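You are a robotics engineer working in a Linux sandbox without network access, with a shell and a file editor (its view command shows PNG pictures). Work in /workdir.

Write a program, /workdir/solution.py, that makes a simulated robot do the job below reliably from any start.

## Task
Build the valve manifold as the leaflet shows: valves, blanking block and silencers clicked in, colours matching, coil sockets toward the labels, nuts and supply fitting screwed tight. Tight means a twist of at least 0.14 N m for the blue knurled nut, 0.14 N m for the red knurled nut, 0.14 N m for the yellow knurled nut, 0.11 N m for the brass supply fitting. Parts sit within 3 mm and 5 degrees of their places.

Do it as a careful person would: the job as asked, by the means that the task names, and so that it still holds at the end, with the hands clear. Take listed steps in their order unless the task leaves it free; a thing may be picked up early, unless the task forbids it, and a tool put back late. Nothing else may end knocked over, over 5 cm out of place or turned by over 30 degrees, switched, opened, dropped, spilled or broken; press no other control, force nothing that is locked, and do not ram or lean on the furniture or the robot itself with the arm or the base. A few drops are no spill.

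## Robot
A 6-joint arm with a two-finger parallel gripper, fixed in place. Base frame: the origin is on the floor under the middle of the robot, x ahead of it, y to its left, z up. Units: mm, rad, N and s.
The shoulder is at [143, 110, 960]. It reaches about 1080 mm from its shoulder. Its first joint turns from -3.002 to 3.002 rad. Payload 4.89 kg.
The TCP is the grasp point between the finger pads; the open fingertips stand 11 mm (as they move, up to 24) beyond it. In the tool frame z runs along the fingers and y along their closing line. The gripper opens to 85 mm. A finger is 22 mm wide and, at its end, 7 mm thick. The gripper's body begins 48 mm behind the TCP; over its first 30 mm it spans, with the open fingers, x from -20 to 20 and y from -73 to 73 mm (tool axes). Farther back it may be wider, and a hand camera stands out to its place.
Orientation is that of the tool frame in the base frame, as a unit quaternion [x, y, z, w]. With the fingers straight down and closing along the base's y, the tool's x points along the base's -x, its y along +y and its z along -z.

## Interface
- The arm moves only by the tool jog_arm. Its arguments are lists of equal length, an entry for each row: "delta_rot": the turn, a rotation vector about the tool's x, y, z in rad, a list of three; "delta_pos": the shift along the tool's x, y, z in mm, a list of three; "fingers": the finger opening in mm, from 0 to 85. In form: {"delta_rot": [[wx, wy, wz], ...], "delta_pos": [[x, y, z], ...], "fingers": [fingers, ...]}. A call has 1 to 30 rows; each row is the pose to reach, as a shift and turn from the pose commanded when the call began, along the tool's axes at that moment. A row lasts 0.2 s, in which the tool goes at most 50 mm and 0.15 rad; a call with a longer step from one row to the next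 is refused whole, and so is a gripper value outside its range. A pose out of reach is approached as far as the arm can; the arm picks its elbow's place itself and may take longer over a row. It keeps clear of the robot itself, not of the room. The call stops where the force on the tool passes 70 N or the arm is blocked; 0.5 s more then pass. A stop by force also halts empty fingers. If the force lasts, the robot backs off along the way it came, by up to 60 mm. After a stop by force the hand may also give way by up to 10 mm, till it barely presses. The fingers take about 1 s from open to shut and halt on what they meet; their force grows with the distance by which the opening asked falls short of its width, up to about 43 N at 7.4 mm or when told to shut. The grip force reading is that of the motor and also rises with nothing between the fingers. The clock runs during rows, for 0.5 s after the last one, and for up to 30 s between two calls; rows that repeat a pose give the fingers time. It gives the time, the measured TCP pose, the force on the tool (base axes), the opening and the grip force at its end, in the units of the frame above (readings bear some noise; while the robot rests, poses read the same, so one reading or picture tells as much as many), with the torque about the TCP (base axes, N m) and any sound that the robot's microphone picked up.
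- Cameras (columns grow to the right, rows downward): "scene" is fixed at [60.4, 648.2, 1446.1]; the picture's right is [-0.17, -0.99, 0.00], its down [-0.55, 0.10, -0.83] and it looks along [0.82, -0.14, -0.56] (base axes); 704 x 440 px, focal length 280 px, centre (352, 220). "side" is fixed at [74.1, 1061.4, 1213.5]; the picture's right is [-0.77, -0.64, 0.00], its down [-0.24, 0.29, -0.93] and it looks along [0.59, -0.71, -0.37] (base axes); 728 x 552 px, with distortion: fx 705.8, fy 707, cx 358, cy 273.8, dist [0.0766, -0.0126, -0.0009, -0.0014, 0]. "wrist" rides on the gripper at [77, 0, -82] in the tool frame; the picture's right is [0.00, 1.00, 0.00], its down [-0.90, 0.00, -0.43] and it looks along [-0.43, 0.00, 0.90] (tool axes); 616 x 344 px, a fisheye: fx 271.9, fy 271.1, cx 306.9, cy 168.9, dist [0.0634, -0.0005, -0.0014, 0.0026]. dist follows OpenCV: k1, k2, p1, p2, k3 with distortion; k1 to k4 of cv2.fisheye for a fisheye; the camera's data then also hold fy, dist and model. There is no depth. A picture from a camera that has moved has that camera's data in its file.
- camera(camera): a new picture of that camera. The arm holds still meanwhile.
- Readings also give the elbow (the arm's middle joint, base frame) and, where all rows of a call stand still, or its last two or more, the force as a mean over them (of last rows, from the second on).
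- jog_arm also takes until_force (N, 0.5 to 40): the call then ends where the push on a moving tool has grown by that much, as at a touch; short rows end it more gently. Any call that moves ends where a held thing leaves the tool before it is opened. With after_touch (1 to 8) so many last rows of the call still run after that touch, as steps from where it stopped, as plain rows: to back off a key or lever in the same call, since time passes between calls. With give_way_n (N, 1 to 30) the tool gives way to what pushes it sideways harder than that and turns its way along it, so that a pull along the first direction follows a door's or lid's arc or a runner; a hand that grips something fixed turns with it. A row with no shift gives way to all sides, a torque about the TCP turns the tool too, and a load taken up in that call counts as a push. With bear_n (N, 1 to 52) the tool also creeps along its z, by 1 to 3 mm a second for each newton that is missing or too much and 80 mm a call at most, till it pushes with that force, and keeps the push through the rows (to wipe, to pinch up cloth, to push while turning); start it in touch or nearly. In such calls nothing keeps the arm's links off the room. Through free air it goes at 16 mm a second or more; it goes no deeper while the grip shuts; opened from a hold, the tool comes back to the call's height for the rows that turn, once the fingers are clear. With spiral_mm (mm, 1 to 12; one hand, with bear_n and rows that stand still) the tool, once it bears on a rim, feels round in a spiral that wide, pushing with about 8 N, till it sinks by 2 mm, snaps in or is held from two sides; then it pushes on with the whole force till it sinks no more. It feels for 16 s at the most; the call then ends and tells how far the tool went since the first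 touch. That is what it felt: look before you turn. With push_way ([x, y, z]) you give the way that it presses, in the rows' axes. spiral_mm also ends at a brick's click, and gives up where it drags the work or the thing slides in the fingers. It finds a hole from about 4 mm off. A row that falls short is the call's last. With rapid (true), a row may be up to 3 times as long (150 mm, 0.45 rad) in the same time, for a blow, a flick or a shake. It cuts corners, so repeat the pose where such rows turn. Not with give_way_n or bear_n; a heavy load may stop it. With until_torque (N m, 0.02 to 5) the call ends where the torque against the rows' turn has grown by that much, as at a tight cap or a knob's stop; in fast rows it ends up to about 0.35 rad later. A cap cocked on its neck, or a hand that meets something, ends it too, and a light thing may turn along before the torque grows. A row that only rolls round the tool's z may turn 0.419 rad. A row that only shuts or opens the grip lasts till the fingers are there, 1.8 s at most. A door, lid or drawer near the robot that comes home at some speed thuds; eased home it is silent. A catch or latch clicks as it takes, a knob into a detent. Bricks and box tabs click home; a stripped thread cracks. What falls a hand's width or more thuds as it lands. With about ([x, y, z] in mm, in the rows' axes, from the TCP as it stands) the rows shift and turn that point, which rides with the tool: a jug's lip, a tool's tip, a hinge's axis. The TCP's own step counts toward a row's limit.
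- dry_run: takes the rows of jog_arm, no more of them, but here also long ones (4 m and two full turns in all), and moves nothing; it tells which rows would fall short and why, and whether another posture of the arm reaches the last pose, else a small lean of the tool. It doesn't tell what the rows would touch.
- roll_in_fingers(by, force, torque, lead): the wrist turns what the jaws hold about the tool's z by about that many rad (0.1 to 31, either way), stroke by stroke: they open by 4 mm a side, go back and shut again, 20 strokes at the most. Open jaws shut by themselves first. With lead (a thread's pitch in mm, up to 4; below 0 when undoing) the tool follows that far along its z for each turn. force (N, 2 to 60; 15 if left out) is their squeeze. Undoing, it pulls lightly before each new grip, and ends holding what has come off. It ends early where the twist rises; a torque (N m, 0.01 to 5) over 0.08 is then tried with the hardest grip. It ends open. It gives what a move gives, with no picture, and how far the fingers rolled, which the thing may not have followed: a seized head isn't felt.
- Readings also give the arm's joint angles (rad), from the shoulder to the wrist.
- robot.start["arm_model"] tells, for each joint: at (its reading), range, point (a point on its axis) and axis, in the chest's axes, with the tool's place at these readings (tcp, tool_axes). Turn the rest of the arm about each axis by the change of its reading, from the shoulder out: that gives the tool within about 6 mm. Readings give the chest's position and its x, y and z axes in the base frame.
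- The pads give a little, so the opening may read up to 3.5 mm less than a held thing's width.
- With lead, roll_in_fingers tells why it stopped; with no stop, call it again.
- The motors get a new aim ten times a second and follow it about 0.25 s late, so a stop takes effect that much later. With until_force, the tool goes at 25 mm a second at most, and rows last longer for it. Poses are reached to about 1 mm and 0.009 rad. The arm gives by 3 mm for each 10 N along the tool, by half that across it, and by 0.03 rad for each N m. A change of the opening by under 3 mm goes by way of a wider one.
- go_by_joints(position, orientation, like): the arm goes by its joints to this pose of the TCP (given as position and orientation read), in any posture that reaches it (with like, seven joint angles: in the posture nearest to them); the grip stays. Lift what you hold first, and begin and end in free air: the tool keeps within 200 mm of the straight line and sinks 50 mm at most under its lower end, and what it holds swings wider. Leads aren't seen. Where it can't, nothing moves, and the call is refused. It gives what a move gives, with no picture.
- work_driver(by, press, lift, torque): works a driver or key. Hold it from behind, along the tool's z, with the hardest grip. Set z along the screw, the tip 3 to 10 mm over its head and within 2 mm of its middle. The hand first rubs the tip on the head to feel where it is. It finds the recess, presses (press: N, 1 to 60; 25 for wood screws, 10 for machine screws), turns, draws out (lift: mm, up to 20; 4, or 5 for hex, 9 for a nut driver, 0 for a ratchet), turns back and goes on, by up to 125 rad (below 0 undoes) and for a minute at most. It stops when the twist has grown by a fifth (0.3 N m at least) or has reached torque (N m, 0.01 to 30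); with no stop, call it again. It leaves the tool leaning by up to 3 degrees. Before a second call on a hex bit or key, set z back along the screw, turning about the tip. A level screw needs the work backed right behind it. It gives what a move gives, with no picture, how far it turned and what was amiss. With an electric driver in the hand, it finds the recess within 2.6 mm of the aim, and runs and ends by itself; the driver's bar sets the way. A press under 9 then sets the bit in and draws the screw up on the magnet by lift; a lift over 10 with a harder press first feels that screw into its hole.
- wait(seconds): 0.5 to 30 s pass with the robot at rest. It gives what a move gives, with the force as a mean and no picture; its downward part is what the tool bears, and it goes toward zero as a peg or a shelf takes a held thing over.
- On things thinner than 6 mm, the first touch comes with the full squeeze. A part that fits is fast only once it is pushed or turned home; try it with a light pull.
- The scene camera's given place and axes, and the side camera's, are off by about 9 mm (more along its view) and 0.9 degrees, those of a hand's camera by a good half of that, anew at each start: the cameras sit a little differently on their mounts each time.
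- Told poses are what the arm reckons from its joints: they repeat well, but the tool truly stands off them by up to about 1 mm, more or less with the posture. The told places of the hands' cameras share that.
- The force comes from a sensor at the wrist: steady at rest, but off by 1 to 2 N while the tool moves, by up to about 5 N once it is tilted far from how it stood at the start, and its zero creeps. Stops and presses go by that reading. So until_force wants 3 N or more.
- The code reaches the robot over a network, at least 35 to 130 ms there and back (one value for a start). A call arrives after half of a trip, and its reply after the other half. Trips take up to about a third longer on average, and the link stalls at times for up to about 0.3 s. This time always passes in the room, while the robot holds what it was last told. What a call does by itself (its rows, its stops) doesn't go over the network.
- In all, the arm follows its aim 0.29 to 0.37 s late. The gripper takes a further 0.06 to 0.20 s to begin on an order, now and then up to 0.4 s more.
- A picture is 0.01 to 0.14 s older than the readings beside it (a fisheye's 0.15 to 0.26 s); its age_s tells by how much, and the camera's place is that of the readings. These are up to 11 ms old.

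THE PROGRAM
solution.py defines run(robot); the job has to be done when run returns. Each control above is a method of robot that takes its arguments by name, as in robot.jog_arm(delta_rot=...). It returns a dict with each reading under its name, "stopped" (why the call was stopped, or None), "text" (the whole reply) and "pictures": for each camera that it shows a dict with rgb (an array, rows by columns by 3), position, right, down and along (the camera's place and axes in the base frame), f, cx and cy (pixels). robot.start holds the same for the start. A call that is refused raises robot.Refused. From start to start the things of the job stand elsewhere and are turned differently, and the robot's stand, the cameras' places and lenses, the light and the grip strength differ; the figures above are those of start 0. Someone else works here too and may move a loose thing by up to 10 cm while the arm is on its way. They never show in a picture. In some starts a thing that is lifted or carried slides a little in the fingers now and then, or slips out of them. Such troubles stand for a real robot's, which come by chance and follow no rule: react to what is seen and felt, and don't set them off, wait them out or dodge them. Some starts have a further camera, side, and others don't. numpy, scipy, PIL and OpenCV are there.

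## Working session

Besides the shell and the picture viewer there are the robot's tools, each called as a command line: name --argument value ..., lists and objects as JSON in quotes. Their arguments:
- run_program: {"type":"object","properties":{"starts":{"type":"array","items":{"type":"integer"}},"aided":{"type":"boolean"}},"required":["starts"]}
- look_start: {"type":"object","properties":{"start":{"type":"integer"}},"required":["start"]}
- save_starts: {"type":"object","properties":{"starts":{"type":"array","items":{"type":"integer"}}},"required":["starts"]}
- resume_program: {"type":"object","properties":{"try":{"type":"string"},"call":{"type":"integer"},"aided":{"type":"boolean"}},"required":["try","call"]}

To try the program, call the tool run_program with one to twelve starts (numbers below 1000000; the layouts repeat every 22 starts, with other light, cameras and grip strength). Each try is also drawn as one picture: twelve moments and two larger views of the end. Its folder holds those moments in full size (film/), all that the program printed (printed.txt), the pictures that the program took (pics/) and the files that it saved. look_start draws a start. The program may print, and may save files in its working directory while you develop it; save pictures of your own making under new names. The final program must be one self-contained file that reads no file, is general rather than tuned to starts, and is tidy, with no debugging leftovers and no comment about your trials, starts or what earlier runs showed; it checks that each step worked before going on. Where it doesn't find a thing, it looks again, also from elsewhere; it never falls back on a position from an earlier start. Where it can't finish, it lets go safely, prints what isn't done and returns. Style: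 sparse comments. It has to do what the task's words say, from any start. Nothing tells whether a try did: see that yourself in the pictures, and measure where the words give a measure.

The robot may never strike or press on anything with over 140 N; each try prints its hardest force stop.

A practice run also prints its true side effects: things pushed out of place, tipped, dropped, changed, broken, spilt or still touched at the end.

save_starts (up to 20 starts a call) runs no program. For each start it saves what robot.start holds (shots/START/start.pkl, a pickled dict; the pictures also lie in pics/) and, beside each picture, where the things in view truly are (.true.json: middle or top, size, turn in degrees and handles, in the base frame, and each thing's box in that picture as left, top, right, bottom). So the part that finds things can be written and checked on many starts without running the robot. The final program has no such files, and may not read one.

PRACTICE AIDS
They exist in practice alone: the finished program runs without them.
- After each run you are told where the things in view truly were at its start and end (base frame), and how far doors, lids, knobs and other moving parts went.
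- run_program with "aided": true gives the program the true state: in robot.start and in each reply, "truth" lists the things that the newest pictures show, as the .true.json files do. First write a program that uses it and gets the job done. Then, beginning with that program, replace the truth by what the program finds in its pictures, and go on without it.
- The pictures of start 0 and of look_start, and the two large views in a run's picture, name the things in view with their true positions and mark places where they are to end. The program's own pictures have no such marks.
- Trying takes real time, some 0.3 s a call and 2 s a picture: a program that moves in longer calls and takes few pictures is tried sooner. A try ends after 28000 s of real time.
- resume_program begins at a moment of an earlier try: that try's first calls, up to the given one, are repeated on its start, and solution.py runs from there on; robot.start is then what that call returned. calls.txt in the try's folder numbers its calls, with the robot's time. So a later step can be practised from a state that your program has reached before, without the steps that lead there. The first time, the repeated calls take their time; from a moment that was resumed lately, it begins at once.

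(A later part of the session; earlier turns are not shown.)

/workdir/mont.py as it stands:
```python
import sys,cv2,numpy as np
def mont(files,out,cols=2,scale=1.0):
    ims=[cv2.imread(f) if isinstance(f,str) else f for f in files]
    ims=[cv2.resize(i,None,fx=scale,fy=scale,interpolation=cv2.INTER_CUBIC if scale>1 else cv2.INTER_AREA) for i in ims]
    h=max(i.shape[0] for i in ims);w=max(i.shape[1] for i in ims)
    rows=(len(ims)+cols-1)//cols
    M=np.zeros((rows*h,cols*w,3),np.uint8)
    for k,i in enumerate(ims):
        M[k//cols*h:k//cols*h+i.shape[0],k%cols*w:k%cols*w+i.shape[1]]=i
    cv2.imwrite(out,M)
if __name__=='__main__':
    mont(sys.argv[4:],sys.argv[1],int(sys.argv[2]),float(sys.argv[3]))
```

```bash
cd /workdir; cat > tt.py <<'E'
import json,glob,pickle,sys
for s in map(int,sys.argv[1:]):
    d=pickle.load(open(f'shots/{s}/start.pkl','rb'))
    print('==',s,d['position'],d['orientation'],d['chest position'],d['chest axes'][0],list(d['pictures']))
    seen={}
    for f in glob.glob(f'shots/{s}/pics/*.true.json'):
        for t in json.load(open(f))['things']:
            seen[(t['name'],tuple(t['centre']))]=t
    for k in sorted(seen):
        t=seen[k]
        print('  ',t['name'][:22].ljust(22),t['centre'],t['yaw'],'tilt',t['tilt'],t['foot_top_z'], {a:b for a,b in t.items() if a not in('name','centre','yaw','tilt','foot_top_z','box','size')} or '')
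E
python3 tt.py 1 2 3 4 5 6 7 8 9 10 11
```

```text
== 1 [256.7, 535.4, 1054.9] [0.0, 1.0, 0.001, 0.001] [0.2, 0.0, 960.0] [1.0, 0.0, 0.0] ['scene', 'wrist', 'side']
   black solenoid coil    [531.0, -42.0, 754.0] -147.0 tilt 0 [740.0, 768.0] 
   black solenoid coil    [567.0, -108.0, 754.0] -159.0 tilt 0 [740.0, 768.0] 
   black solenoid coil    [883.0, -108.0, 754.0] 117.0 tilt 0 [740.0, 768.0] 
   blue air valve         [548.0, 518.0, 772.0] 137.0 tilt 0 [740.0, 804.0] 
   blue knurled nut       [838.0, 409.0, 746.0] -133.0 tilt 0 [740.0, 752.0] 
   brass supply fitting   [538.0, 438.0, 754.0] -127.0 tilt 0 [740.0, 769.0] 
   bronze silencer        [531.0, 182.0, 761.0] -30.0 tilt 0 [740.0, 782.0] 
   bronze silencer        [884.0, 51.0, 761.0] -169.0 tilt 0 [740.0, 782.0] 
   grey blanking block    [719.0, 688.0, 753.0] -106.0 tilt 0 [744.0, 762.0] 
   red air valve          [643.0, 295.0, 772.0] -79.0 tilt 0 [740.0, 804.0] 
   red knurled nut        [836.0, 311.0, 746.0] -45.0 tilt 0 [740.0, 752.0] 
   white weighing cup     [260.0, 910.0, 930.0] 0.0 tilt 0 [900.0, 960.0] 
   yellow air valve       [636.0, 466.0, 772.0] -48.0 tilt 0 [740.0, 804.0] 
   yellow knurled nut     [573.0, 225.0, 746.0] 112.0 tilt 0 [740.0, 752.0] 
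   yellow screw cup       [140.0, 910.0, 930.0] 0.0 tilt 0 [900.0, 960.0] 
== 2 [488.3, -231.1, 1076.9] [-0.001, 1.0, -0.002, 0.0] [-0.2, -0.1, 960.0] [1.0, 0.0, 0.0] ['scene', 'wrist', 'side']
   black solenoid coil    [632.0, -2.0, 758.0] -111.0 tilt 0 [744.0, 772.0] 
   black solenoid coil    [793.0, 169.0, 754.0] 175.0 tilt 0 [740.0, 768.0] 
   black solenoid coil    [898.0, -77.0, 754.0] -145.0 tilt 0 [740.0, 768.0] 
   blue air valve         [644.0, 550.0, 776.0] 3.0 tilt 0 [744.0, 808.0] 
   blue knurled nut       [888.0, -157.0, 746.0] 70.0 tilt 0 [740.0, 752.0] 
   brass supply fitting   [794.0, -2.0, 751.0] 90.0 tilt 90 [737.0, 764.0] 
   bronze silencer        [605.0, 70.0, 761.0] -48.0 tilt 0 [740.0, 782.0] 
   bronze silencer        [701.0, 15.0, 765.0] -121.0 tilt 0 [744.0, 786.0] 
   cream coil tray        [690.0, -55.0, 745.0] -90.0 tilt 0 [740.0, 750.0] 
   grey blanking block    [772.0, 480.0, 749.0] 132.0 tilt 0 [740.0, 758.0] 
   red air valve          [568.0, 367.0, 772.0] -39.0 tilt 0 [740.0, 804.0] 
   red knurled nut        [582.0, -178.0, 746.0] 83.0 tilt 0 [740.0, 752.0] 
   white fitting block    [555.0, -5.0, 749.0] -90.0 tilt 0 [740.0, 758.0] 
   yellow air valve       [558.0, 275.0, 772.0] -32.0 tilt 0 [740.0, 804.0] 
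   yellow knurled nut     [549.0, 139.0, 746.0] -167.0 tilt 0 [740.0, 752.0] 
== 3 [418.4, 429.6, 1066.5] [0.0, 1.0, 0.0, -0.001] [-0.0, -0.2, 959.9] [1.0, 0.0, 0.0] ['scene', 'wrist', 'side']
   black solenoid coil    [487.0, -60.0, 754.0] 97.0 tilt 0 [740.0, 768.0] 
   black solenoid coil    [503.0, 264.0, 754.0] 58.0 tilt 0 [740.0, 768.0] 
   black solenoid coil    [506.0, -127.0, 754.0] 118.0 tilt 0 [740.0, 768.0] 
   black valve tray       [669.0, 598.0, 745.0] -82.0 tilt 0 [740.0, 750.0] 
   blue air valve         [521.0, 401.0, 772.0] -128.0 tilt 0 [740.0, 804.0] 
   blue knurled nut       [775.0, -147.0, 746.0] -156.0 tilt 0 [740.0, 752.0] 
   brass supply fitting   [571.0, -99.0, 754.0] -7.0 tilt 0 [740.0, 769.0] 
   bronze silencer        [471.0, 112.0, 761.0] -38.0 tilt 0 [740.0, 782.0] 
   bronze silencer        [504.0, 210.0, 761.0] -74.0 tilt 0 [740.0, 782.0] 
   grey blanking block    [783.0, 361.0, 749.0] 22.0 tilt 0 [740.0, 758.0] 
   red air valve          [624.0, 564.0, 776.0] -129.0 tilt 0 [744.0, 808.0] 
   red knurled nut        [717.0, -147.0, 746.0] -21.0 tilt 0 [740.0, 752.0] 
   yellow air valve       [771.0, 260.0, 775.0] -132.0 tilt 6 [740.0, 811.0] 
   yellow knurled nut     [572.0, 235.0, 746.0] 127.0 tilt 0 [740.0, 752.0] 
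== 4 [456.9, -136.3, 1055.2] [0.0, 1.0, 0.0, 0.0] [-0.1, -0.0, 960.0] [1.0, 0.0, 0.0] ['scene', 'wrist', 'side']
   black solenoid coil    [722.0, 144.0, 754.0] -143.0 tilt 0 [740.0, 768.0] 
   black solenoid coil    [781.0, -67.0, 758.0] -37.0 tilt 0 [744.0, 772.0] 
   black solenoid coil    [963.0, 244.0, 754.0] -20.0 tilt 0 [740.0, 768.0] 
   blue air valve         [651.0, 250.0, 772.0] -41.0 tilt 0 [740.0, 804.0] 
   blue knurled nut       [652.0, 112.0, 746.0] -160.0 tilt 0 [740.0, 752.0] 
   brass supply fitting   [636.0, 58.0, 754.0] 3.0 tilt 0 [740.0, 769.0] 
   bronze silencer        [958.0, -85.0, 761.0] 128.0 tilt 0 [740.0, 782.0] 
   bronze silencer        [1003.0, -65.0, 761.0] 62.0 tilt 0 [740.0, 782.0] 
   grey blanking block    [673.0, 374.0, 749.0] -142.0 tilt 0 [740.0, 758.0] 
   red air valve          [743.0, 360.0, 772.0] 21.0 tilt 0 [740.0, 804.0] 
   red knurled nut        [613.0, -48.0, 746.0] 113.0 tilt 0 [740.0, 752.0] 
   white fitting block    [705.0, -5.0, 749.0] -90.0 tilt 0 [740.0, 758.0] 
   yellow air valve       [648.0, 478.0, 772.0] -98.0 tilt 0 [740.0, 804.0] 
   yellow knurled nut     [750.0, 268.0, 746.0] 89.0 tilt 0 [740.0, 752.0] 
== 5 [436.6, 447.0, 999.9] [0.0, 1.0, 0.0, 0.0] [0.0, -0.0, 960.0] [1.0, 0.0, 0.0] ['scene', 'wrist', 'side']
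   black solenoid coil    [483.0, 12.0, 754.0] -153.0 tilt 0 [740.0, 768.0] 
   black solenoid coil    [659.0, -84.0, 754.0] 4.0 tilt 0 [740.0, 768.0] 
   black solenoid coil    [660.0, 89.0, 758.0] -99.0 tilt 0 [744.0, 772.0] 
   black valve tray       [713.0, 672.0, 745.0] -83.0 tilt 0 [740.0, 750.0] 
   blue air valve         [511.0, 445.0, 772.0] 147.0 tilt 0 [740.0, 804.0] 
   blue knurled nut       [508.0, 286.0, 746.0] 68.0 tilt 0 [740.0, 752.0] 
   brass supply fitting   [487.0, 215.0, 754.0] 103.0 tilt 0 [740.0, 769.0] 
   bronze silencer        [738.0, -37.0, 765.0] -70.0 tilt 0 [744.0, 786.0] 
   bronze silencer        [784.0, 212.0, 761.0] -86.0 tilt 0 [740.0, 782.0] 
   grey blanking block    [545.0, 352.0, 749.0] 178.0 tilt 0 [740.0, 758.0] 
   red air valve          [592.0, 663.0, 772.0] 12.0 tilt 0 [740.0, 804.0] 
   red knurled nut        [682.0, -7.0, 750.0] -105.0 tilt 0 [744.0, 756.0] 
   white fitting block    [555.0, 95.0, 749.0] -90.0 tilt 0 [740.0, 758.0] 
   yellow air valve       [607.0, 318.0, 772.0] -29.0 tilt 0 [740.0, 804.0] 
   yellow knurled nut     [779.0, 75.0, 746.0] -138.0 tilt 0 [740.0, 752.0] 
== 6 [401.9, 413.1, 1005.3] [0.0, 1.0, -0.001, 0.0] [0.1, -0.1, 960.0] [1.0, 0.0, 0.0] ['scene', 'wrist', 'side']
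   black solenoid coil    [592.0, 3.0, 754.0] -37.0 tilt 0 [740.0, 768.0] 
   black solenoid coil    [733.0, 144.0, 758.0] 99.0 tilt 11 [740.0, 776.0] 
   black solenoid coil    [804.0, 113.0, 757.0] -3.0 tilt 20 [737.0, 777.0] 
   blue air valve         [876.0, 547.0, 772.0] -166.0 tilt 0 [740.0, 804.0] 
   blue knurled nut       [623.0, -70.0, 746.0] -162.0 tilt 0 [740.0, 752.0] 
   brass supply fitting   [675.0, 363.0, 754.0] -163.0 tilt 0 [740.0, 769.0] 
   bronze silencer        [723.0, 7.0, 765.0] -12.0 tilt 0 [744.0, 786.0] 
   bronze silencer        [814.0, -83.0, 765.0] 147.0 tilt 0 [744.0, 786.0] 
   grey blanking block    [658.0, 420.0, 749.0] 68.0 tilt 0 [740.0, 758.0] 
   red air valve          [811.0, 727.0, 772.0] -90.0 tilt 0 [740.0, 804.0] 
   red knurled nut        [880.0, 254.0, 746.0] 1.0 tilt 0 [740.0, 752.0] 
   yellow air valve       [878.0, 463.0, 772.0] 151.0 tilt 0 [740.0, 804.0] 
   yellow knurled nut     [690.0, 193.0, 746.0] 158.0 tilt 0 [740.0, 752.0] 
== 7 [414.9, 232.2, 1068.9] [-0.001, 1.0, 0.0, 0.0] [-0.2, -0.0, 959.9] [1.0, 0.0, 0.0] ['scene', 'wrist', 'side']
   black solenoid coil    [549.0, -23.0, 754.0] 60.0 tilt 0 [740.0, 768.0] 
   black solenoid coil    [567.0, 257.0, 754.0] -117.0 tilt 0 [740.0, 768.0] 
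   black solenoid coil    [698.0, 75.0, 758.0] 28.0 tilt 0 [744.0, 772.0] 
   blue air valve         [510.0, 751.0, 772.0] 3.0 tilt 0 [740.0, 804.0] 
   blue knurled nut       [539.0, 327.0, 746.0] -112.0 tilt 0 [740.0, 752.0] 
   brass supply fitting   [480.0, 170.0, 754.0] -131.0 tilt 0 [740.0, 769.0] 
   bronze silencer        [536.0, 389.0, 761.0] 143.0 tilt 0 [740.0, 782.0] 
   bronze silencer        [843.0, -92.0, 761.0] 15.0 tilt 0 [740.0, 782.0] 
   grey blanking block    [777.0, 474.0, 749.0] -34.0 tilt 0 [740.0, 758.0] 
   red air valve          [714.0, 792.0, 772.0] -25.0 tilt 0 [740.0, 804.0] 
   red knurled nut        [826.0, -31.0, 746.0] 63.0 tilt 0 [740.0, 752.0] 
   white fitting block    [555.0, 95.0, 749.0] -90.0 tilt 0 [740.0, 758.0] 
   yellow air valve       [554.0, 479.0, 772.0] 114.0 tilt 0 [740.0, 804.0] 
   yellow knurled nut     [802.0, 167.0, 746.0] -152.0 tilt 0 [740.0, 752.0] 
== 8 [635.3, 105.1, 1030.3] [0.0, 1.0, 0.0, -0.001] [-0.1, 0.2, 960.0] [1.0, 0.0, 0.0] ['scene', 'wrist', 'side']
   black solenoid coil    [477.0, 129.0, 754.0] 129.0 tilt 0 [740.0, 768.0] 
   black solenoid coil    [701.0, -214.0, 754.0] -101.0 tilt 0 [740.0, 768.0] 
   black solenoid coil    [804.0, 1.0, 754.0] -73.0 tilt 0 [740.0, 768.0] 
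   blue air valve         [575.0, 633.0, 772.0] 73.0 tilt 0 [740.0, 804.0] 
   blue knurled nut       [797.0, -183.0, 746.0] -95.0 tilt 0 [740.0, 752.0] 
   brass supply fitting   [800.0, 57.0, 754.0] -28.0 tilt 0 [740.0, 769.0] 
   bronze silencer        [540.0, 200.0, 761.0] 20.0 tilt 0 [740.0, 782.0] 
   bronze silencer        [720.0, 17.0, 761.0] -126.0 tilt 0 [740.0, 782.0] 
   cream coil tray        [640.0, -55.0, 745.0] -90.0 tilt 0 [740.0, 750.0] 
   grey blanking block    [486.0, 369.0, 749.0] -16.0 tilt 0 [740.0, 758.0] 
   leaflet                [876.0, 329.0, 873.0] -91.0 tilt 0 [740.0, 1005.0] 
   red air valve          [568.0, 493.0, 776.0] 129.0 tilt 0 [744.0, 808.0] 
   red knurled nut        [545.0, 252.0, 746.0] -73.0 tilt 0 [740.0, 752.0] 
   white fitting block    [505.0, -5.0, 749.0] -90.0 tilt 0 [740.0, 758.0] 
   yellow air valve       [741.0, 401.0, 772.0] 11.0 tilt 0 [740.0, 804.0] 
   yellow knurled nut     [483.0, 200.0, 746.0] 91.0 tilt 0 [740.0, 752.0] 
== 9 [513.7, -140.4, 1012.7] [0.0, 1.0, 0.0, 0.0] [-0.0, -0.1, 960.1] [1.0, 0.0, 0.0] ['scene', 'wrist', 'side']
   black solenoid coil    [482.0, 45.0, 754.0] 59.0 tilt 0 [740.0, 768.0] 
   black solenoid coil    [530.0, -114.0, 754.0] 74.0 tilt 0 [740.0, 768.0] 
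   black solenoid coil    [867.0, -43.0, 754.0] 37.0 tilt 0 [740.0, 768.0] 
   blue air valve         [567.0, 588.0, 776.0] 89.0 tilt 0 [744.0, 808.0] 
   blue knurled nut       [492.0, 116.0, 746.0] -6.0 tilt 0 [740.0, 752.0] 
   brass supply fitting   [557.0, 232.0, 754.0] -55.0 tilt 0 [740.0, 769.0] 
   bronze silencer        [554.0, 165.0, 761.0] -119.0 tilt 0 [740.0, 782.0] 
   bronze silencer        [795.0, 105.0, 761.0] -174.0 tilt 0 [740.0, 782.0] 
   cream coil tray        [667.0, -33.0, 745.0] -91.0 tilt 0 [740.0, 750.0] 
   grey blanking block    [586.0, 418.0, 749.0] -65.0 tilt 0 [740.0, 758.0] 
   red air valve          [551.0, 700.0, 772.0] 126.0 tilt 0 [740.0, 804.0] 
   red knurled nut        [694.0, 33.0, 750.0] 169.0 tilt 0 [744.0, 756.0] 
   white fitting block    [555.0, 45.0, 749.0] -90.0 tilt 0 [740.0, 758.0] 
   yellow air valve       [789.0, 351.0, 772.0] 172.0 tilt 0 [740.0, 804.0] 
   yellow knurled nut     [621.0, 123.0, 746.0] -91.0 tilt 0 [740.0, 752.0] 
== 10 [567.5, -228.9, 1090.6] [0.0, 1.0, 0.0, 0.0] [0.1, -0.1, 960.1] [1.0, 0.0, 0.0] ['scene', 'wrist', 'side']
   black solenoid coil    [531.0, 161.0, 754.0] -77.0 tilt 0 [740.0, 768.0] 
   black solenoid coil    [561.0, 241.0, 754.0] 70.0 tilt 0 [740.0, 768.0] 
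   black solenoid coil    [955.0, -85.0, 754.0] -148.0 tilt 0 [740.0, 768.0] 
   blue air valve         [644.0, 434.0, 752.0] 157.0 tilt 90 [740.0, 764.0] 
   blue knurled nut       [541.0, 13.0, 746.0] -104.0 tilt 0 [740.0, 752.0] 
   brass supply fitting   [802.0, -74.0, 754.0] -66.0 tilt 0 [740.0, 769.0] 
   bronze silencer        [657.0, 288.0, 761.0] 13.0 tilt 0 [740.0, 782.0] 
   bronze silencer        [740.0, 87.0, 765.0] -91.0 tilt 0 [744.0, 786.0] 
   grey blanking block    [566.0, 568.0, 749.0] 108.0 tilt 0 [740.0, 758.0] 
   red air valve          [576.0, 462.0, 772.0] -40.0 tilt 0 [740.0, 804.0] 
   red knurled nut        [703.0, 58.0, 750.0] -177.0 tilt 0 [744.0, 756.0] 
   yellow air valve       [668.0, 775.0, 772.0] -35.0 tilt 0 [740.0, 804.0] 
   yellow knurled nut     [609.0, 343.0, 746.0] -34.0 tilt 0 [740.0, 752.0] 
== 11 [-84.8, -771.4, 1075.1] [0.0, 1.0, 0.0, 0.0] [0.0, -0.0, 960.0] [1.0, 0.0004, 0.0] ['scene', 'wrist', 'side']
   black solenoid coil    [152.0, -925.0, 754.0] -128.0 tilt 0 [740.0, 768.0] 
   black solenoid coil    [191.0, -981.0, 754.0] -76.0 tilt 0 [740.0, 768.0] 
   black solenoid coil    [364.0, -799.0, 758.0] 133.0 tilt 0 [744.0, 772.0] 
   blue air valve         [328.0, -561.0, 772.0] -44.0 tilt 0 [740.0, 804.0] 
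   blue knurled nut       [293.0, -454.0, 746.0] 158.0 tilt 0 [740.0, 752.0] 
   brass supply fitting   [391.0, -394.0, 754.0] 56.0 tilt 0 [740.0, 769.0] 
   bronze silencer        [48.0, -739.0, 761.0] 151.0 tilt 0 [740.0, 782.0] 
   bronze silencer        [364.0, -471.0, 761.0] 22.0 tilt 0 [740.0, 782.0] 
   grey blanking block    [741.0, -553.0, 749.0] 140.0 tilt 0 [740.0, 758.0] 
   red air valve          [599.0, -594.0, 752.0] -59.0 tilt 90 [740.0, 764.0] 
   red knurled nut        [319.0, -669.0, 752.0] -83.0 tilt 0 [746.0, 758.0] 
   white fitting block    [177.0, -679.0, 749.0] -135.0 tilt 0 [740.0, 758.0] 
   yellow air valve       [441.0, -433.0, 772.0] -16.0 tilt 0 [740.0, 804.0] 
   yellow knurled nut     [371.0, -875.0, 746.0] 23.0 tilt 0 [740.0, 752.0] 
```

```bash
cd /workdir; python3 tt.py 12 13 14 15 16 17 18 19 20 21
```

```text
== 12 [549.0, 1.4, 1054.9] [-0.001, 1.0, 0.0, 0.0] [-0.1, 0.0, 959.9] [1.0, 0.0, 0.0] ['scene', 'wrist', 'side']
   black solenoid coil    [594.0, 174.0, 754.0] -138.0 tilt 0 [740.0, 768.0] 
   black solenoid coil    [656.0, 162.0, 754.0] -124.0 tilt 0 [740.0, 768.0] 
   black solenoid coil    [712.0, -29.0, 758.0] 37.0 tilt 0 [744.0, 772.0] 
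   blue air valve         [606.0, 347.0, 772.0] 92.0 tilt 0 [740.0, 804.0] 
   blue knurled nut       [653.0, 242.0, 746.0] -27.0 tilt 0 [740.0, 752.0] 
   brass supply fitting   [641.0, 295.0, 754.0] 89.0 tilt 0 [740.0, 769.0] 
   bronze silencer        [724.0, 70.0, 765.0] 94.0 tilt 0 [744.0, 786.0] 
   bronze silencer        [791.0, 40.0, 765.0] -137.0 tilt 0 [744.0, 786.0] 
   cream coil tray        [740.0, -5.0, 745.0] -90.0 tilt 0 [740.0, 750.0] 
   grey blanking block    [858.0, 511.0, 749.0] -162.0 tilt 0 [740.0, 758.0] 
   red air valve          [682.0, 706.0, 772.0] -115.0 tilt 0 [740.0, 804.0] 
   red knurled nut        [756.0, -131.0, 746.0] -14.0 tilt 0 [740.0, 752.0] 
   white fitting block    [605.0, 45.0, 749.0] -90.0 tilt 0 [740.0, 758.0] 
   yellow air valve       [531.0, 564.0, 772.0] -147.0 tilt 0 [740.0, 804.0] 
   yellow knurled nut     [567.0, 270.0, 746.0] 178.0 tilt 0 [740.0, 752.0] 
== 13 [535.1, -219.1, 1099.1] [-0.001, 1.0, 0.0, 0.0] [0.0, -0.1, 960.1] [1.0, 0.0, 0.0] ['scene', 'wrist', 'side']
   black solenoid coil    [760.0, 218.0, 757.0] -118.0 tilt 17 [740.0, 774.0] 
   black solenoid coil    [800.0, 33.0, 754.0] -170.0 tilt 0 [740.0, 768.0] 
   black solenoid coil    [882.0, -46.0, 754.0] -114.0 tilt 0 [740.0, 768.0] 
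   blue air valve         [525.0, 214.0, 772.0] -15.0 tilt 0 [740.0, 804.0] 
   blue knurled nut       [872.0, -197.0, 746.0] -90.0 tilt 0 [740.0, 752.0] 
   brass supply fitting   [594.0, 126.0, 754.0] -6.0 tilt 0 [740.0, 769.0] 
   bronze silencer        [634.0, -64.0, 765.0] -165.0 tilt 0 [744.0, 786.0] 
   bronze silencer        [659.0, -211.0, 761.0] -171.0 tilt 0 [740.0, 782.0] 
   cream coil tray        [690.0, -55.0, 745.0] -90.0 tilt 0 [740.0, 750.0] 
   grey blanking block    [788.0, 322.0, 749.0] -23.0 tilt 0 [740.0, 758.0] 
   red air valve          [581.0, 394.0, 772.0] -86.0 tilt 0 [740.0, 804.0] 
   red knurled nut        [623.0, 73.0, 746.0] -141.0 tilt 0 [740.0, 752.0] 
   white fitting block    [555.0, -5.0, 749.0] -90.0 tilt 0 [740.0, 758.0] 
   yellow air valve       [769.0, 139.0, 774.0] 168.0 tilt 16 [740.0, 808.0] 
   yellow knurled nut     [468.0, 110.0, 746.0] -170.0 tilt 0 [740.0, 752.0] 
== 14 [387.4, 238.4, 995.6] [0.0, 1.0, 0.0, 0.001] [-0.1, 0.0, 960.0] [1.0, 0.0, 0.0] ['scene', 'wrist', 'side']
   black solenoid coil    [822.0, -107.0, 758.0] 82.0 tilt 0 [744.0, 772.0] 
   black solenoid coil    [844.0, -226.0, 754.0] 75.0 tilt 0 [740.0, 768.0] 
   black solenoid coil    [878.0, 232.0, 754.0] -148.0 tilt 0 [740.0, 768.0] 
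   blue air valve         [647.0, 153.0, 772.0] 165.0 tilt 0 [740.0, 804.0] 
   blue knurled nut       [720.0, -210.0, 746.0] 66.0 tilt 0 [740.0, 752.0] 
   brass supply fitting   [790.0, -207.0, 754.0] 168.0 tilt 0 [740.0, 769.0] 
   bronze silencer        [576.0, 98.0, 761.0] -26.0 tilt 0 [740.0, 782.0] 
   bronze silencer        [711.0, 177.0, 761.0] -48.0 tilt 0 [740.0, 782.0] 
   grey blanking block    [561.0, 267.0, 749.0] 4.0 tilt 0 [740.0, 758.0] 
   red air valve          [748.0, 657.0, 772.0] -7.0 tilt 0 [740.0, 804.0] 
   red knurled nut        [952.0, 52.0, 746.0] -106.0 tilt 0 [740.0, 752.0] 
   white fitting block    [655.0, -5.0, 749.0] -90.0 tilt 0 [740.0, 758.0] 
   yellow air valve       [637.0, 259.0, 772.0] -162.0 tilt 0 [740.0, 804.0] 
   yellow knurled nut     [805.0, -42.0, 750.0] 51.0 tilt 0 [744.0, 756.0] 
== 15 [463.1, -18.0, 995.3] [-0.001, 1.0, -0.001, 0.001] [-0.0, 0.1, 960.0] [1.0, 0.0, 0.0] ['scene', 'wrist', 'side']
   black solenoid coil    [468.0, 247.0, 754.0] 82.0 tilt 0 [740.0, 768.0] 
   black solenoid coil    [755.0, -80.0, 754.0] -136.0 tilt 0 [740.0, 768.0] 
   black solenoid coil    [840.0, 151.0, 754.0] -88.0 tilt 0 [740.0, 768.0] 
   blue air valve         [515.0, 373.0, 772.0] 57.0 tilt 0 [740.0, 804.0] 
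   blue knurled nut       [469.0, 26.0, 746.0] 6.0 tilt 0 [740.0, 752.0] 
   brass supply fitting   [539.0, 267.0, 754.0] 112.0 tilt 0 [740.0, 769.0] 
   bronze silencer        [591.0, 339.0, 761.0] 124.0 tilt 0 [740.0, 782.0] 
   bronze silencer        [767.0, 317.0, 748.0] -105.0 tilt 91 [738.0, 758.0] 
   cream coil tray        [690.0, 95.0, 745.0] -90.0 tilt 0 [740.0, 750.0] 
   grey blanking block    [503.0, 554.0, 749.0] 166.0 tilt 0 [740.0, 758.0] 
   red air valve          [488.0, 645.0, 772.0] -42.0 tilt 0 [740.0, 804.0] 
   red knurled nut        [493.0, 113.0, 746.0] -138.0 tilt 0 [740.0, 752.0] 
   white fitting block    [555.0, 145.0, 749.0] -90.0 tilt 0 [740.0, 758.0] 
   yellow air valve       [602.0, 399.0, 772.0] -37.0 tilt 0 [740.0, 804.0] 
   yellow knurled nut     [557.0, 531.0, 746.0] -135.0 tilt 0 [740.0, 752.0] 
== 16 [618.6, -21.2, 1068.0] [0.0, 1.0, 0.0, 0.001] [-0.1, 0.0, 960.1] [1.0, 0.0, 0.0] ['scene', 'wrist', 'side']
   black solenoid coil    [635.0, -39.0, 754.0] 32.0 tilt 0 [740.0, 768.0] 
   black solenoid coil    [880.0, -87.0, 758.0] 177.0 tilt 0 [744.0, 772.0] 
   black solenoid coil    [992.0, -199.0, 754.0] 116.0 tilt 0 [740.0, 768.0] 
   blue air valve         [653.0, 289.0, 772.0] 20.0 tilt 0 [740.0, 804.0] 
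   blue knurled nut       [923.0, 84.0, 746.0] 136.0 tilt 0 [740.0, 752.0] 
   brass supply fitting   [885.0, -150.0, 758.0] 124.0 tilt 0 [744.0, 773.0] 
   bronze silencer        [671.0, 153.0, 761.0] 121.0 tilt 0 [740.0, 782.0] 
   bronze silencer        [729.0, 143.0, 761.0] -139.0 tilt 0 [740.0, 782.0] 
   cream coil tray        [851.0, -109.0, 745.0] -82.0 tilt 0 [740.0, 750.0] 
   grey blanking block    [644.0, 416.0, 749.0] 162.0 tilt 0 [740.0, 758.0] 
   red air valve          [914.0, 230.0, 775.0] -28.0 tilt 9 [740.0, 811.0] 
   red knurled nut        [642.0, 207.0, 746.0] -122.0 tilt 0 [740.0, 752.0] 
   white fitting block    [705.0, -55.0, 749.0] -90.0 tilt 0 [740.0, 758.0] 
   yellow air valve       [634.0, 539.0, 772.0] -26.0 tilt 0 [740.0, 804.0] 
   yellow knurled nut     [720.0, 219.0, 746.0] 16.0 tilt 0 [740.0, 752.0] 
== 17 [559.5, 194.3, 1045.4] [0.0, 1.0, 0.0, 0.0] [0.0, 0.0, 960.0] [1.0, 0.0, 0.0] ['scene', 'wrist', 'side']
   black solenoid coil    [444.0, 164.0, 754.0] 79.0 tilt 0 [740.0, 768.0] 
   black solenoid coil    [620.0, -211.0, 754.0] -86.0 tilt 0 [740.0, 768.0] 
   black solenoid coil    [650.0, 1.0, 758.0] 35.0 tilt 0 [744.0, 772.0] 
   blue air valve         [511.0, 329.0, 772.0] -76.0 tilt 0 [740.0, 804.0] 
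   blue knurled nut       [482.0, 246.0, 746.0] 86.0 tilt 0 [740.0, 752.0] 
   brass supply fitting   [771.0, 50.0, 754.0] -134.0 tilt 0 [740.0, 769.0] 
   bronze silencer        [451.0, 84.0, 761.0] -154.0 tilt 0 [740.0, 782.0] 
   bronze silencer        [848.0, -181.0, 761.0] -85.0 tilt 0 [740.0, 782.0] 
   cream coil tray        [640.0, -55.0, 745.0] -90.0 tilt 0 [740.0, 750.0] 
   grey blanking block    [610.0, 549.0, 753.0] 111.0 tilt 0 [744.0, 762.0] 
   leaflet                [840.0, 350.0, 873.0] -86.0 tilt 0 [740.0, 1005.0] 
   red air valve          [451.0, 494.0, 772.0] -75.0 tilt 0 [740.0, 804.0] 
   red knurled nut        [433.0, -2.0, 746.0] -84.0 tilt 0 [740.0, 752.0] 
   white fitting block    [505.0, -5.0, 749.0] -90.0 tilt 0 [740.0, 758.0] 
   yellow air valve       [442.0, 393.0, 772.0] -102.0 tilt 0 [740.0, 804.0] 
   yellow knurled nut     [447.0, -95.0, 746.0] 70.0 tilt 0 [740.0, 752.0] 
== 18 [446.5, -135.3, 995.2] [-0.001, 1.0, 0.0, 0.0] [0.0, -0.1, 960.1] [1.0, 0.0004, 0.0] ['scene', 'wrist', 'side']
   black solenoid coil    [377.0, -286.0, 754.0] 21.0 tilt 0 [740.0, 768.0] 
   black solenoid coil    [559.0, -48.0, 754.0] 168.0 tilt 0 [740.0, 768.0] 
   black solenoid coil    [572.0, -468.0, 754.0] -177.0 tilt 0 [740.0, 768.0] 
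   blue air valve         [671.0, 138.0, 772.0] -10.0 tilt 0 [740.0, 804.0] 
   blue knurled nut       [816.0, -151.0, 746.0] 66.0 tilt 0 [740.0, 752.0] 
   brass supply fitting   [730.0, -214.0, 751.0] 70.0 tilt 90 [737.0, 764.0] 
   bronze silencer        [450.0, -99.0, 761.0] 2.0 tilt 0 [740.0, 782.0] 
   bronze silencer        [506.0, -356.0, 765.0] 29.0 tilt 0 [744.0, 786.0] 
   cream coil tray        [535.0, -309.0, 745.0] -129.0 tilt 0 [740.0, 750.0] 
   grey blanking block    [780.0, 230.0, 749.0] -117.0 tilt 0 [740.0, 758.0] 
   red air valve          [1056.0, -79.0, 772.0] -119.0 tilt 0 [740.0, 804.0] 
   red knurled nut        [421.0, -428.0, 746.0] -86.0 tilt 0 [740.0, 752.0] 
   white fitting block    [460.0, -184.0, 749.0] -135.0 tilt 0 [740.0, 758.0] 
   yellow air valve       [630.0, 21.0, 772.0] 9.0 tilt 0 [740.0, 804.0] 
   yellow knurled nut     [349.0, -377.0, 746.0] -157.0 tilt 0 [740.0, 752.0] 
== 19 [542.3, 141.6, 1017.2] [0.0, 1.0, 0.0, 0.0] [-0.0, -0.0, 959.8] [1.0, 0.0, 0.0] ['scene', 'wrist', 'side']
   black solenoid coil    [301.0, -401.0, 754.0] -133.0 tilt 0 [740.0, 768.0] 
   black solenoid coil    [302.0, -494.0, 754.0] -120.0 tilt 0 [740.0, 768.0] 
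   black solenoid coil    [485.0, -210.0, 754.0] -74.0 tilt 0 [740.0, 768.0] 
   blue air valve         [857.0, 104.0, 772.0] 68.0 tilt 0 [740.0, 804.0] 
   blue knurled nut       [439.0, -673.0, 746.0] -46.0 tilt 0 [740.0, 752.0] 
   brass supply fitting   [399.0, -274.0, 754.0] 126.0 tilt 0 [740.0, 769.0] 
   bronze silencer        [579.0, -254.0, 761.0] 171.0 tilt 0 [740.0, 782.0] 
   bronze silencer        [653.0, -190.0, 761.0] -158.0 tilt 0 [740.0, 782.0] 
   grey blanking block    [831.0, -269.0, 749.0] -137.0 tilt 0 [740.0, 758.0] 
   red air valve          [1020.0, -8.0, 772.0] -94.0 tilt 0 [740.0, 804.0] 
   red knurled nut        [770.0, -291.0, 750.0] 160.0 tilt 47 [735.0, 764.0] 
   white weighing cup     [757.0, 460.0, 930.0] -45.0 tilt 0 [900.0, 960.0] 
   yellow air valve       [547.0, -177.0, 772.0] -145.0 tilt 0 [740.0, 804.0] 
   yellow knurled nut     [613.0, -215.0, 746.0] -65.0 tilt 0 [740.0, 752.0] 
   yellow screw cup       [672.0, 544.0, 930.0] -45.0 tilt 0 [900.0, 960.0] 
== 20 [551.7, 94.4, 1049.7] [-0.001, 1.0, 0.0, 0.0] [-0.1, 0.0, 959.9] [1.0, 0.0, 0.0] ['scene', 'wrist', 'side']
   black solenoid coil    [543.0, 278.0, 754.0] 127.0 tilt 0 [740.0, 768.0] 
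   black solenoid coil    [728.0, 403.0, 754.0] -38.0 tilt 0 [740.0, 768.0] 
   black solenoid coil    [787.0, -69.0, 754.0] -78.0 tilt 0 [740.0, 768.0] 
   blue air valve         [450.0, 374.0, 772.0] 3.0 tilt 0 [740.0, 804.0] 
   blue knurled nut       [497.0, 204.0, 746.0] 104.0 tilt 0 [740.0, 752.0] 
   brass supply fitting   [693.0, 304.0, 760.0] 126.0 tilt 0 [746.0, 775.0] 
   bronze silencer        [516.0, 166.0, 761.0] 77.0 tilt 0 [740.0, 782.0] 
   bronze silencer        [570.0, -107.0, 761.0] 166.0 tilt 0 [740.0, 782.0] 
   cream coil tray        [640.0, -5.0, 745.0] -90.0 tilt 0 [740.0, 750.0] 
   grey blanking block    [441.0, 537.0, 749.0] 90.0 tilt 0 [740.0, 758.0] 
   red air valve          [556.0, 559.0, 776.0] 111.0 tilt 0 [744.0, 808.0] 
   red knurled nut        [444.0, 43.0, 746.0] 97.0 tilt 0 [740.0, 752.0] 
   white fitting block    [505.0, 45.0, 749.0] -90.0 tilt 0 [740.0, 758.0] 
   yellow air valve       [530.0, 701.0, 772.0] -111.0 tilt 0 [740.0, 804.0] 
   yellow knurled nut     [494.0, 338.0, 746.0] 26.0 tilt 0 [740.0, 752.0] 
== 21 [560.1, -24.4, 1064.5] [0.0, 1.0, 0.0, 0.0] [0.1, -0.0, 960.0] [1.0, 0.0, 0.0] ['scene', 'wrist', 'side']
   black solenoid coil    [427.0, -72.0, 754.0] -95.0 tilt 0 [740.0, 768.0] 
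   black solenoid coil    [521.0, 326.0, 754.0] -71.0 tilt 0 [740.0, 768.0] 
   black solenoid coil    [643.0, 19.0, 758.0] -17.0 tilt 0 [744.0, 772.0] 
   blue air valve         [786.0, 660.0, 772.0] -5.0 tilt 0 [740.0, 804.0] 
   blue knurled nut       [434.0, 76.0, 746.0] -82.0 tilt 0 [740.0, 752.0] 
   brass supply fitting   [488.0, 162.0, 754.0] 71.0 tilt 0 [740.0, 769.0] 
   bronze silencer        [668.0, -146.0, 761.0] 146.0 tilt 0 [740.0, 782.0] 
   bronze silencer        [759.0, 70.0, 761.0] 85.0 tilt 0 [740.0, 782.0] 
   cream coil tray        [640.0, -5.0, 745.0] -90.0 tilt 0 [740.0, 750.0] 
   grey blanking block    [436.0, 532.0, 749.0] 64.0 tilt 0 [740.0, 758.0] 
   red air valve          [457.0, 446.0, 772.0] -178.0 tilt 0 [740.0, 804.0] 
   red knurled nut        [551.0, 82.0, 746.0] 113.0 tilt 0 [740.0, 752.0] 
   white fitting block    [505.0, 45.0, 749.0] -90.0 tilt 0 [740.0, 758.0] 
   yellow air valve       [482.0, 227.0, 772.0] 156.0 tilt 0 [740.0, 804.0] 
   yellow knurled nut     [824.0, -21.0, 746.0] 172.0 tilt 0 [740.0, 752.0] 
```

```bash
cd /workdir; python3 mont.py v/a.png 3 0.85 shots/{7,8,9,10,11,12,13,14,15}/pics/000_side.png; python3 mont.py v/b.png 3 0.85 shots/{16,17,18,19,20,21}/pics/000_side.png; python3 mont.py v/c.png 3 0.85 shots/{7,8,9,10,11,12,13,14,15,16,17,18,19,20,21}/pics/000_scene.png
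```

```text
(no output)
```

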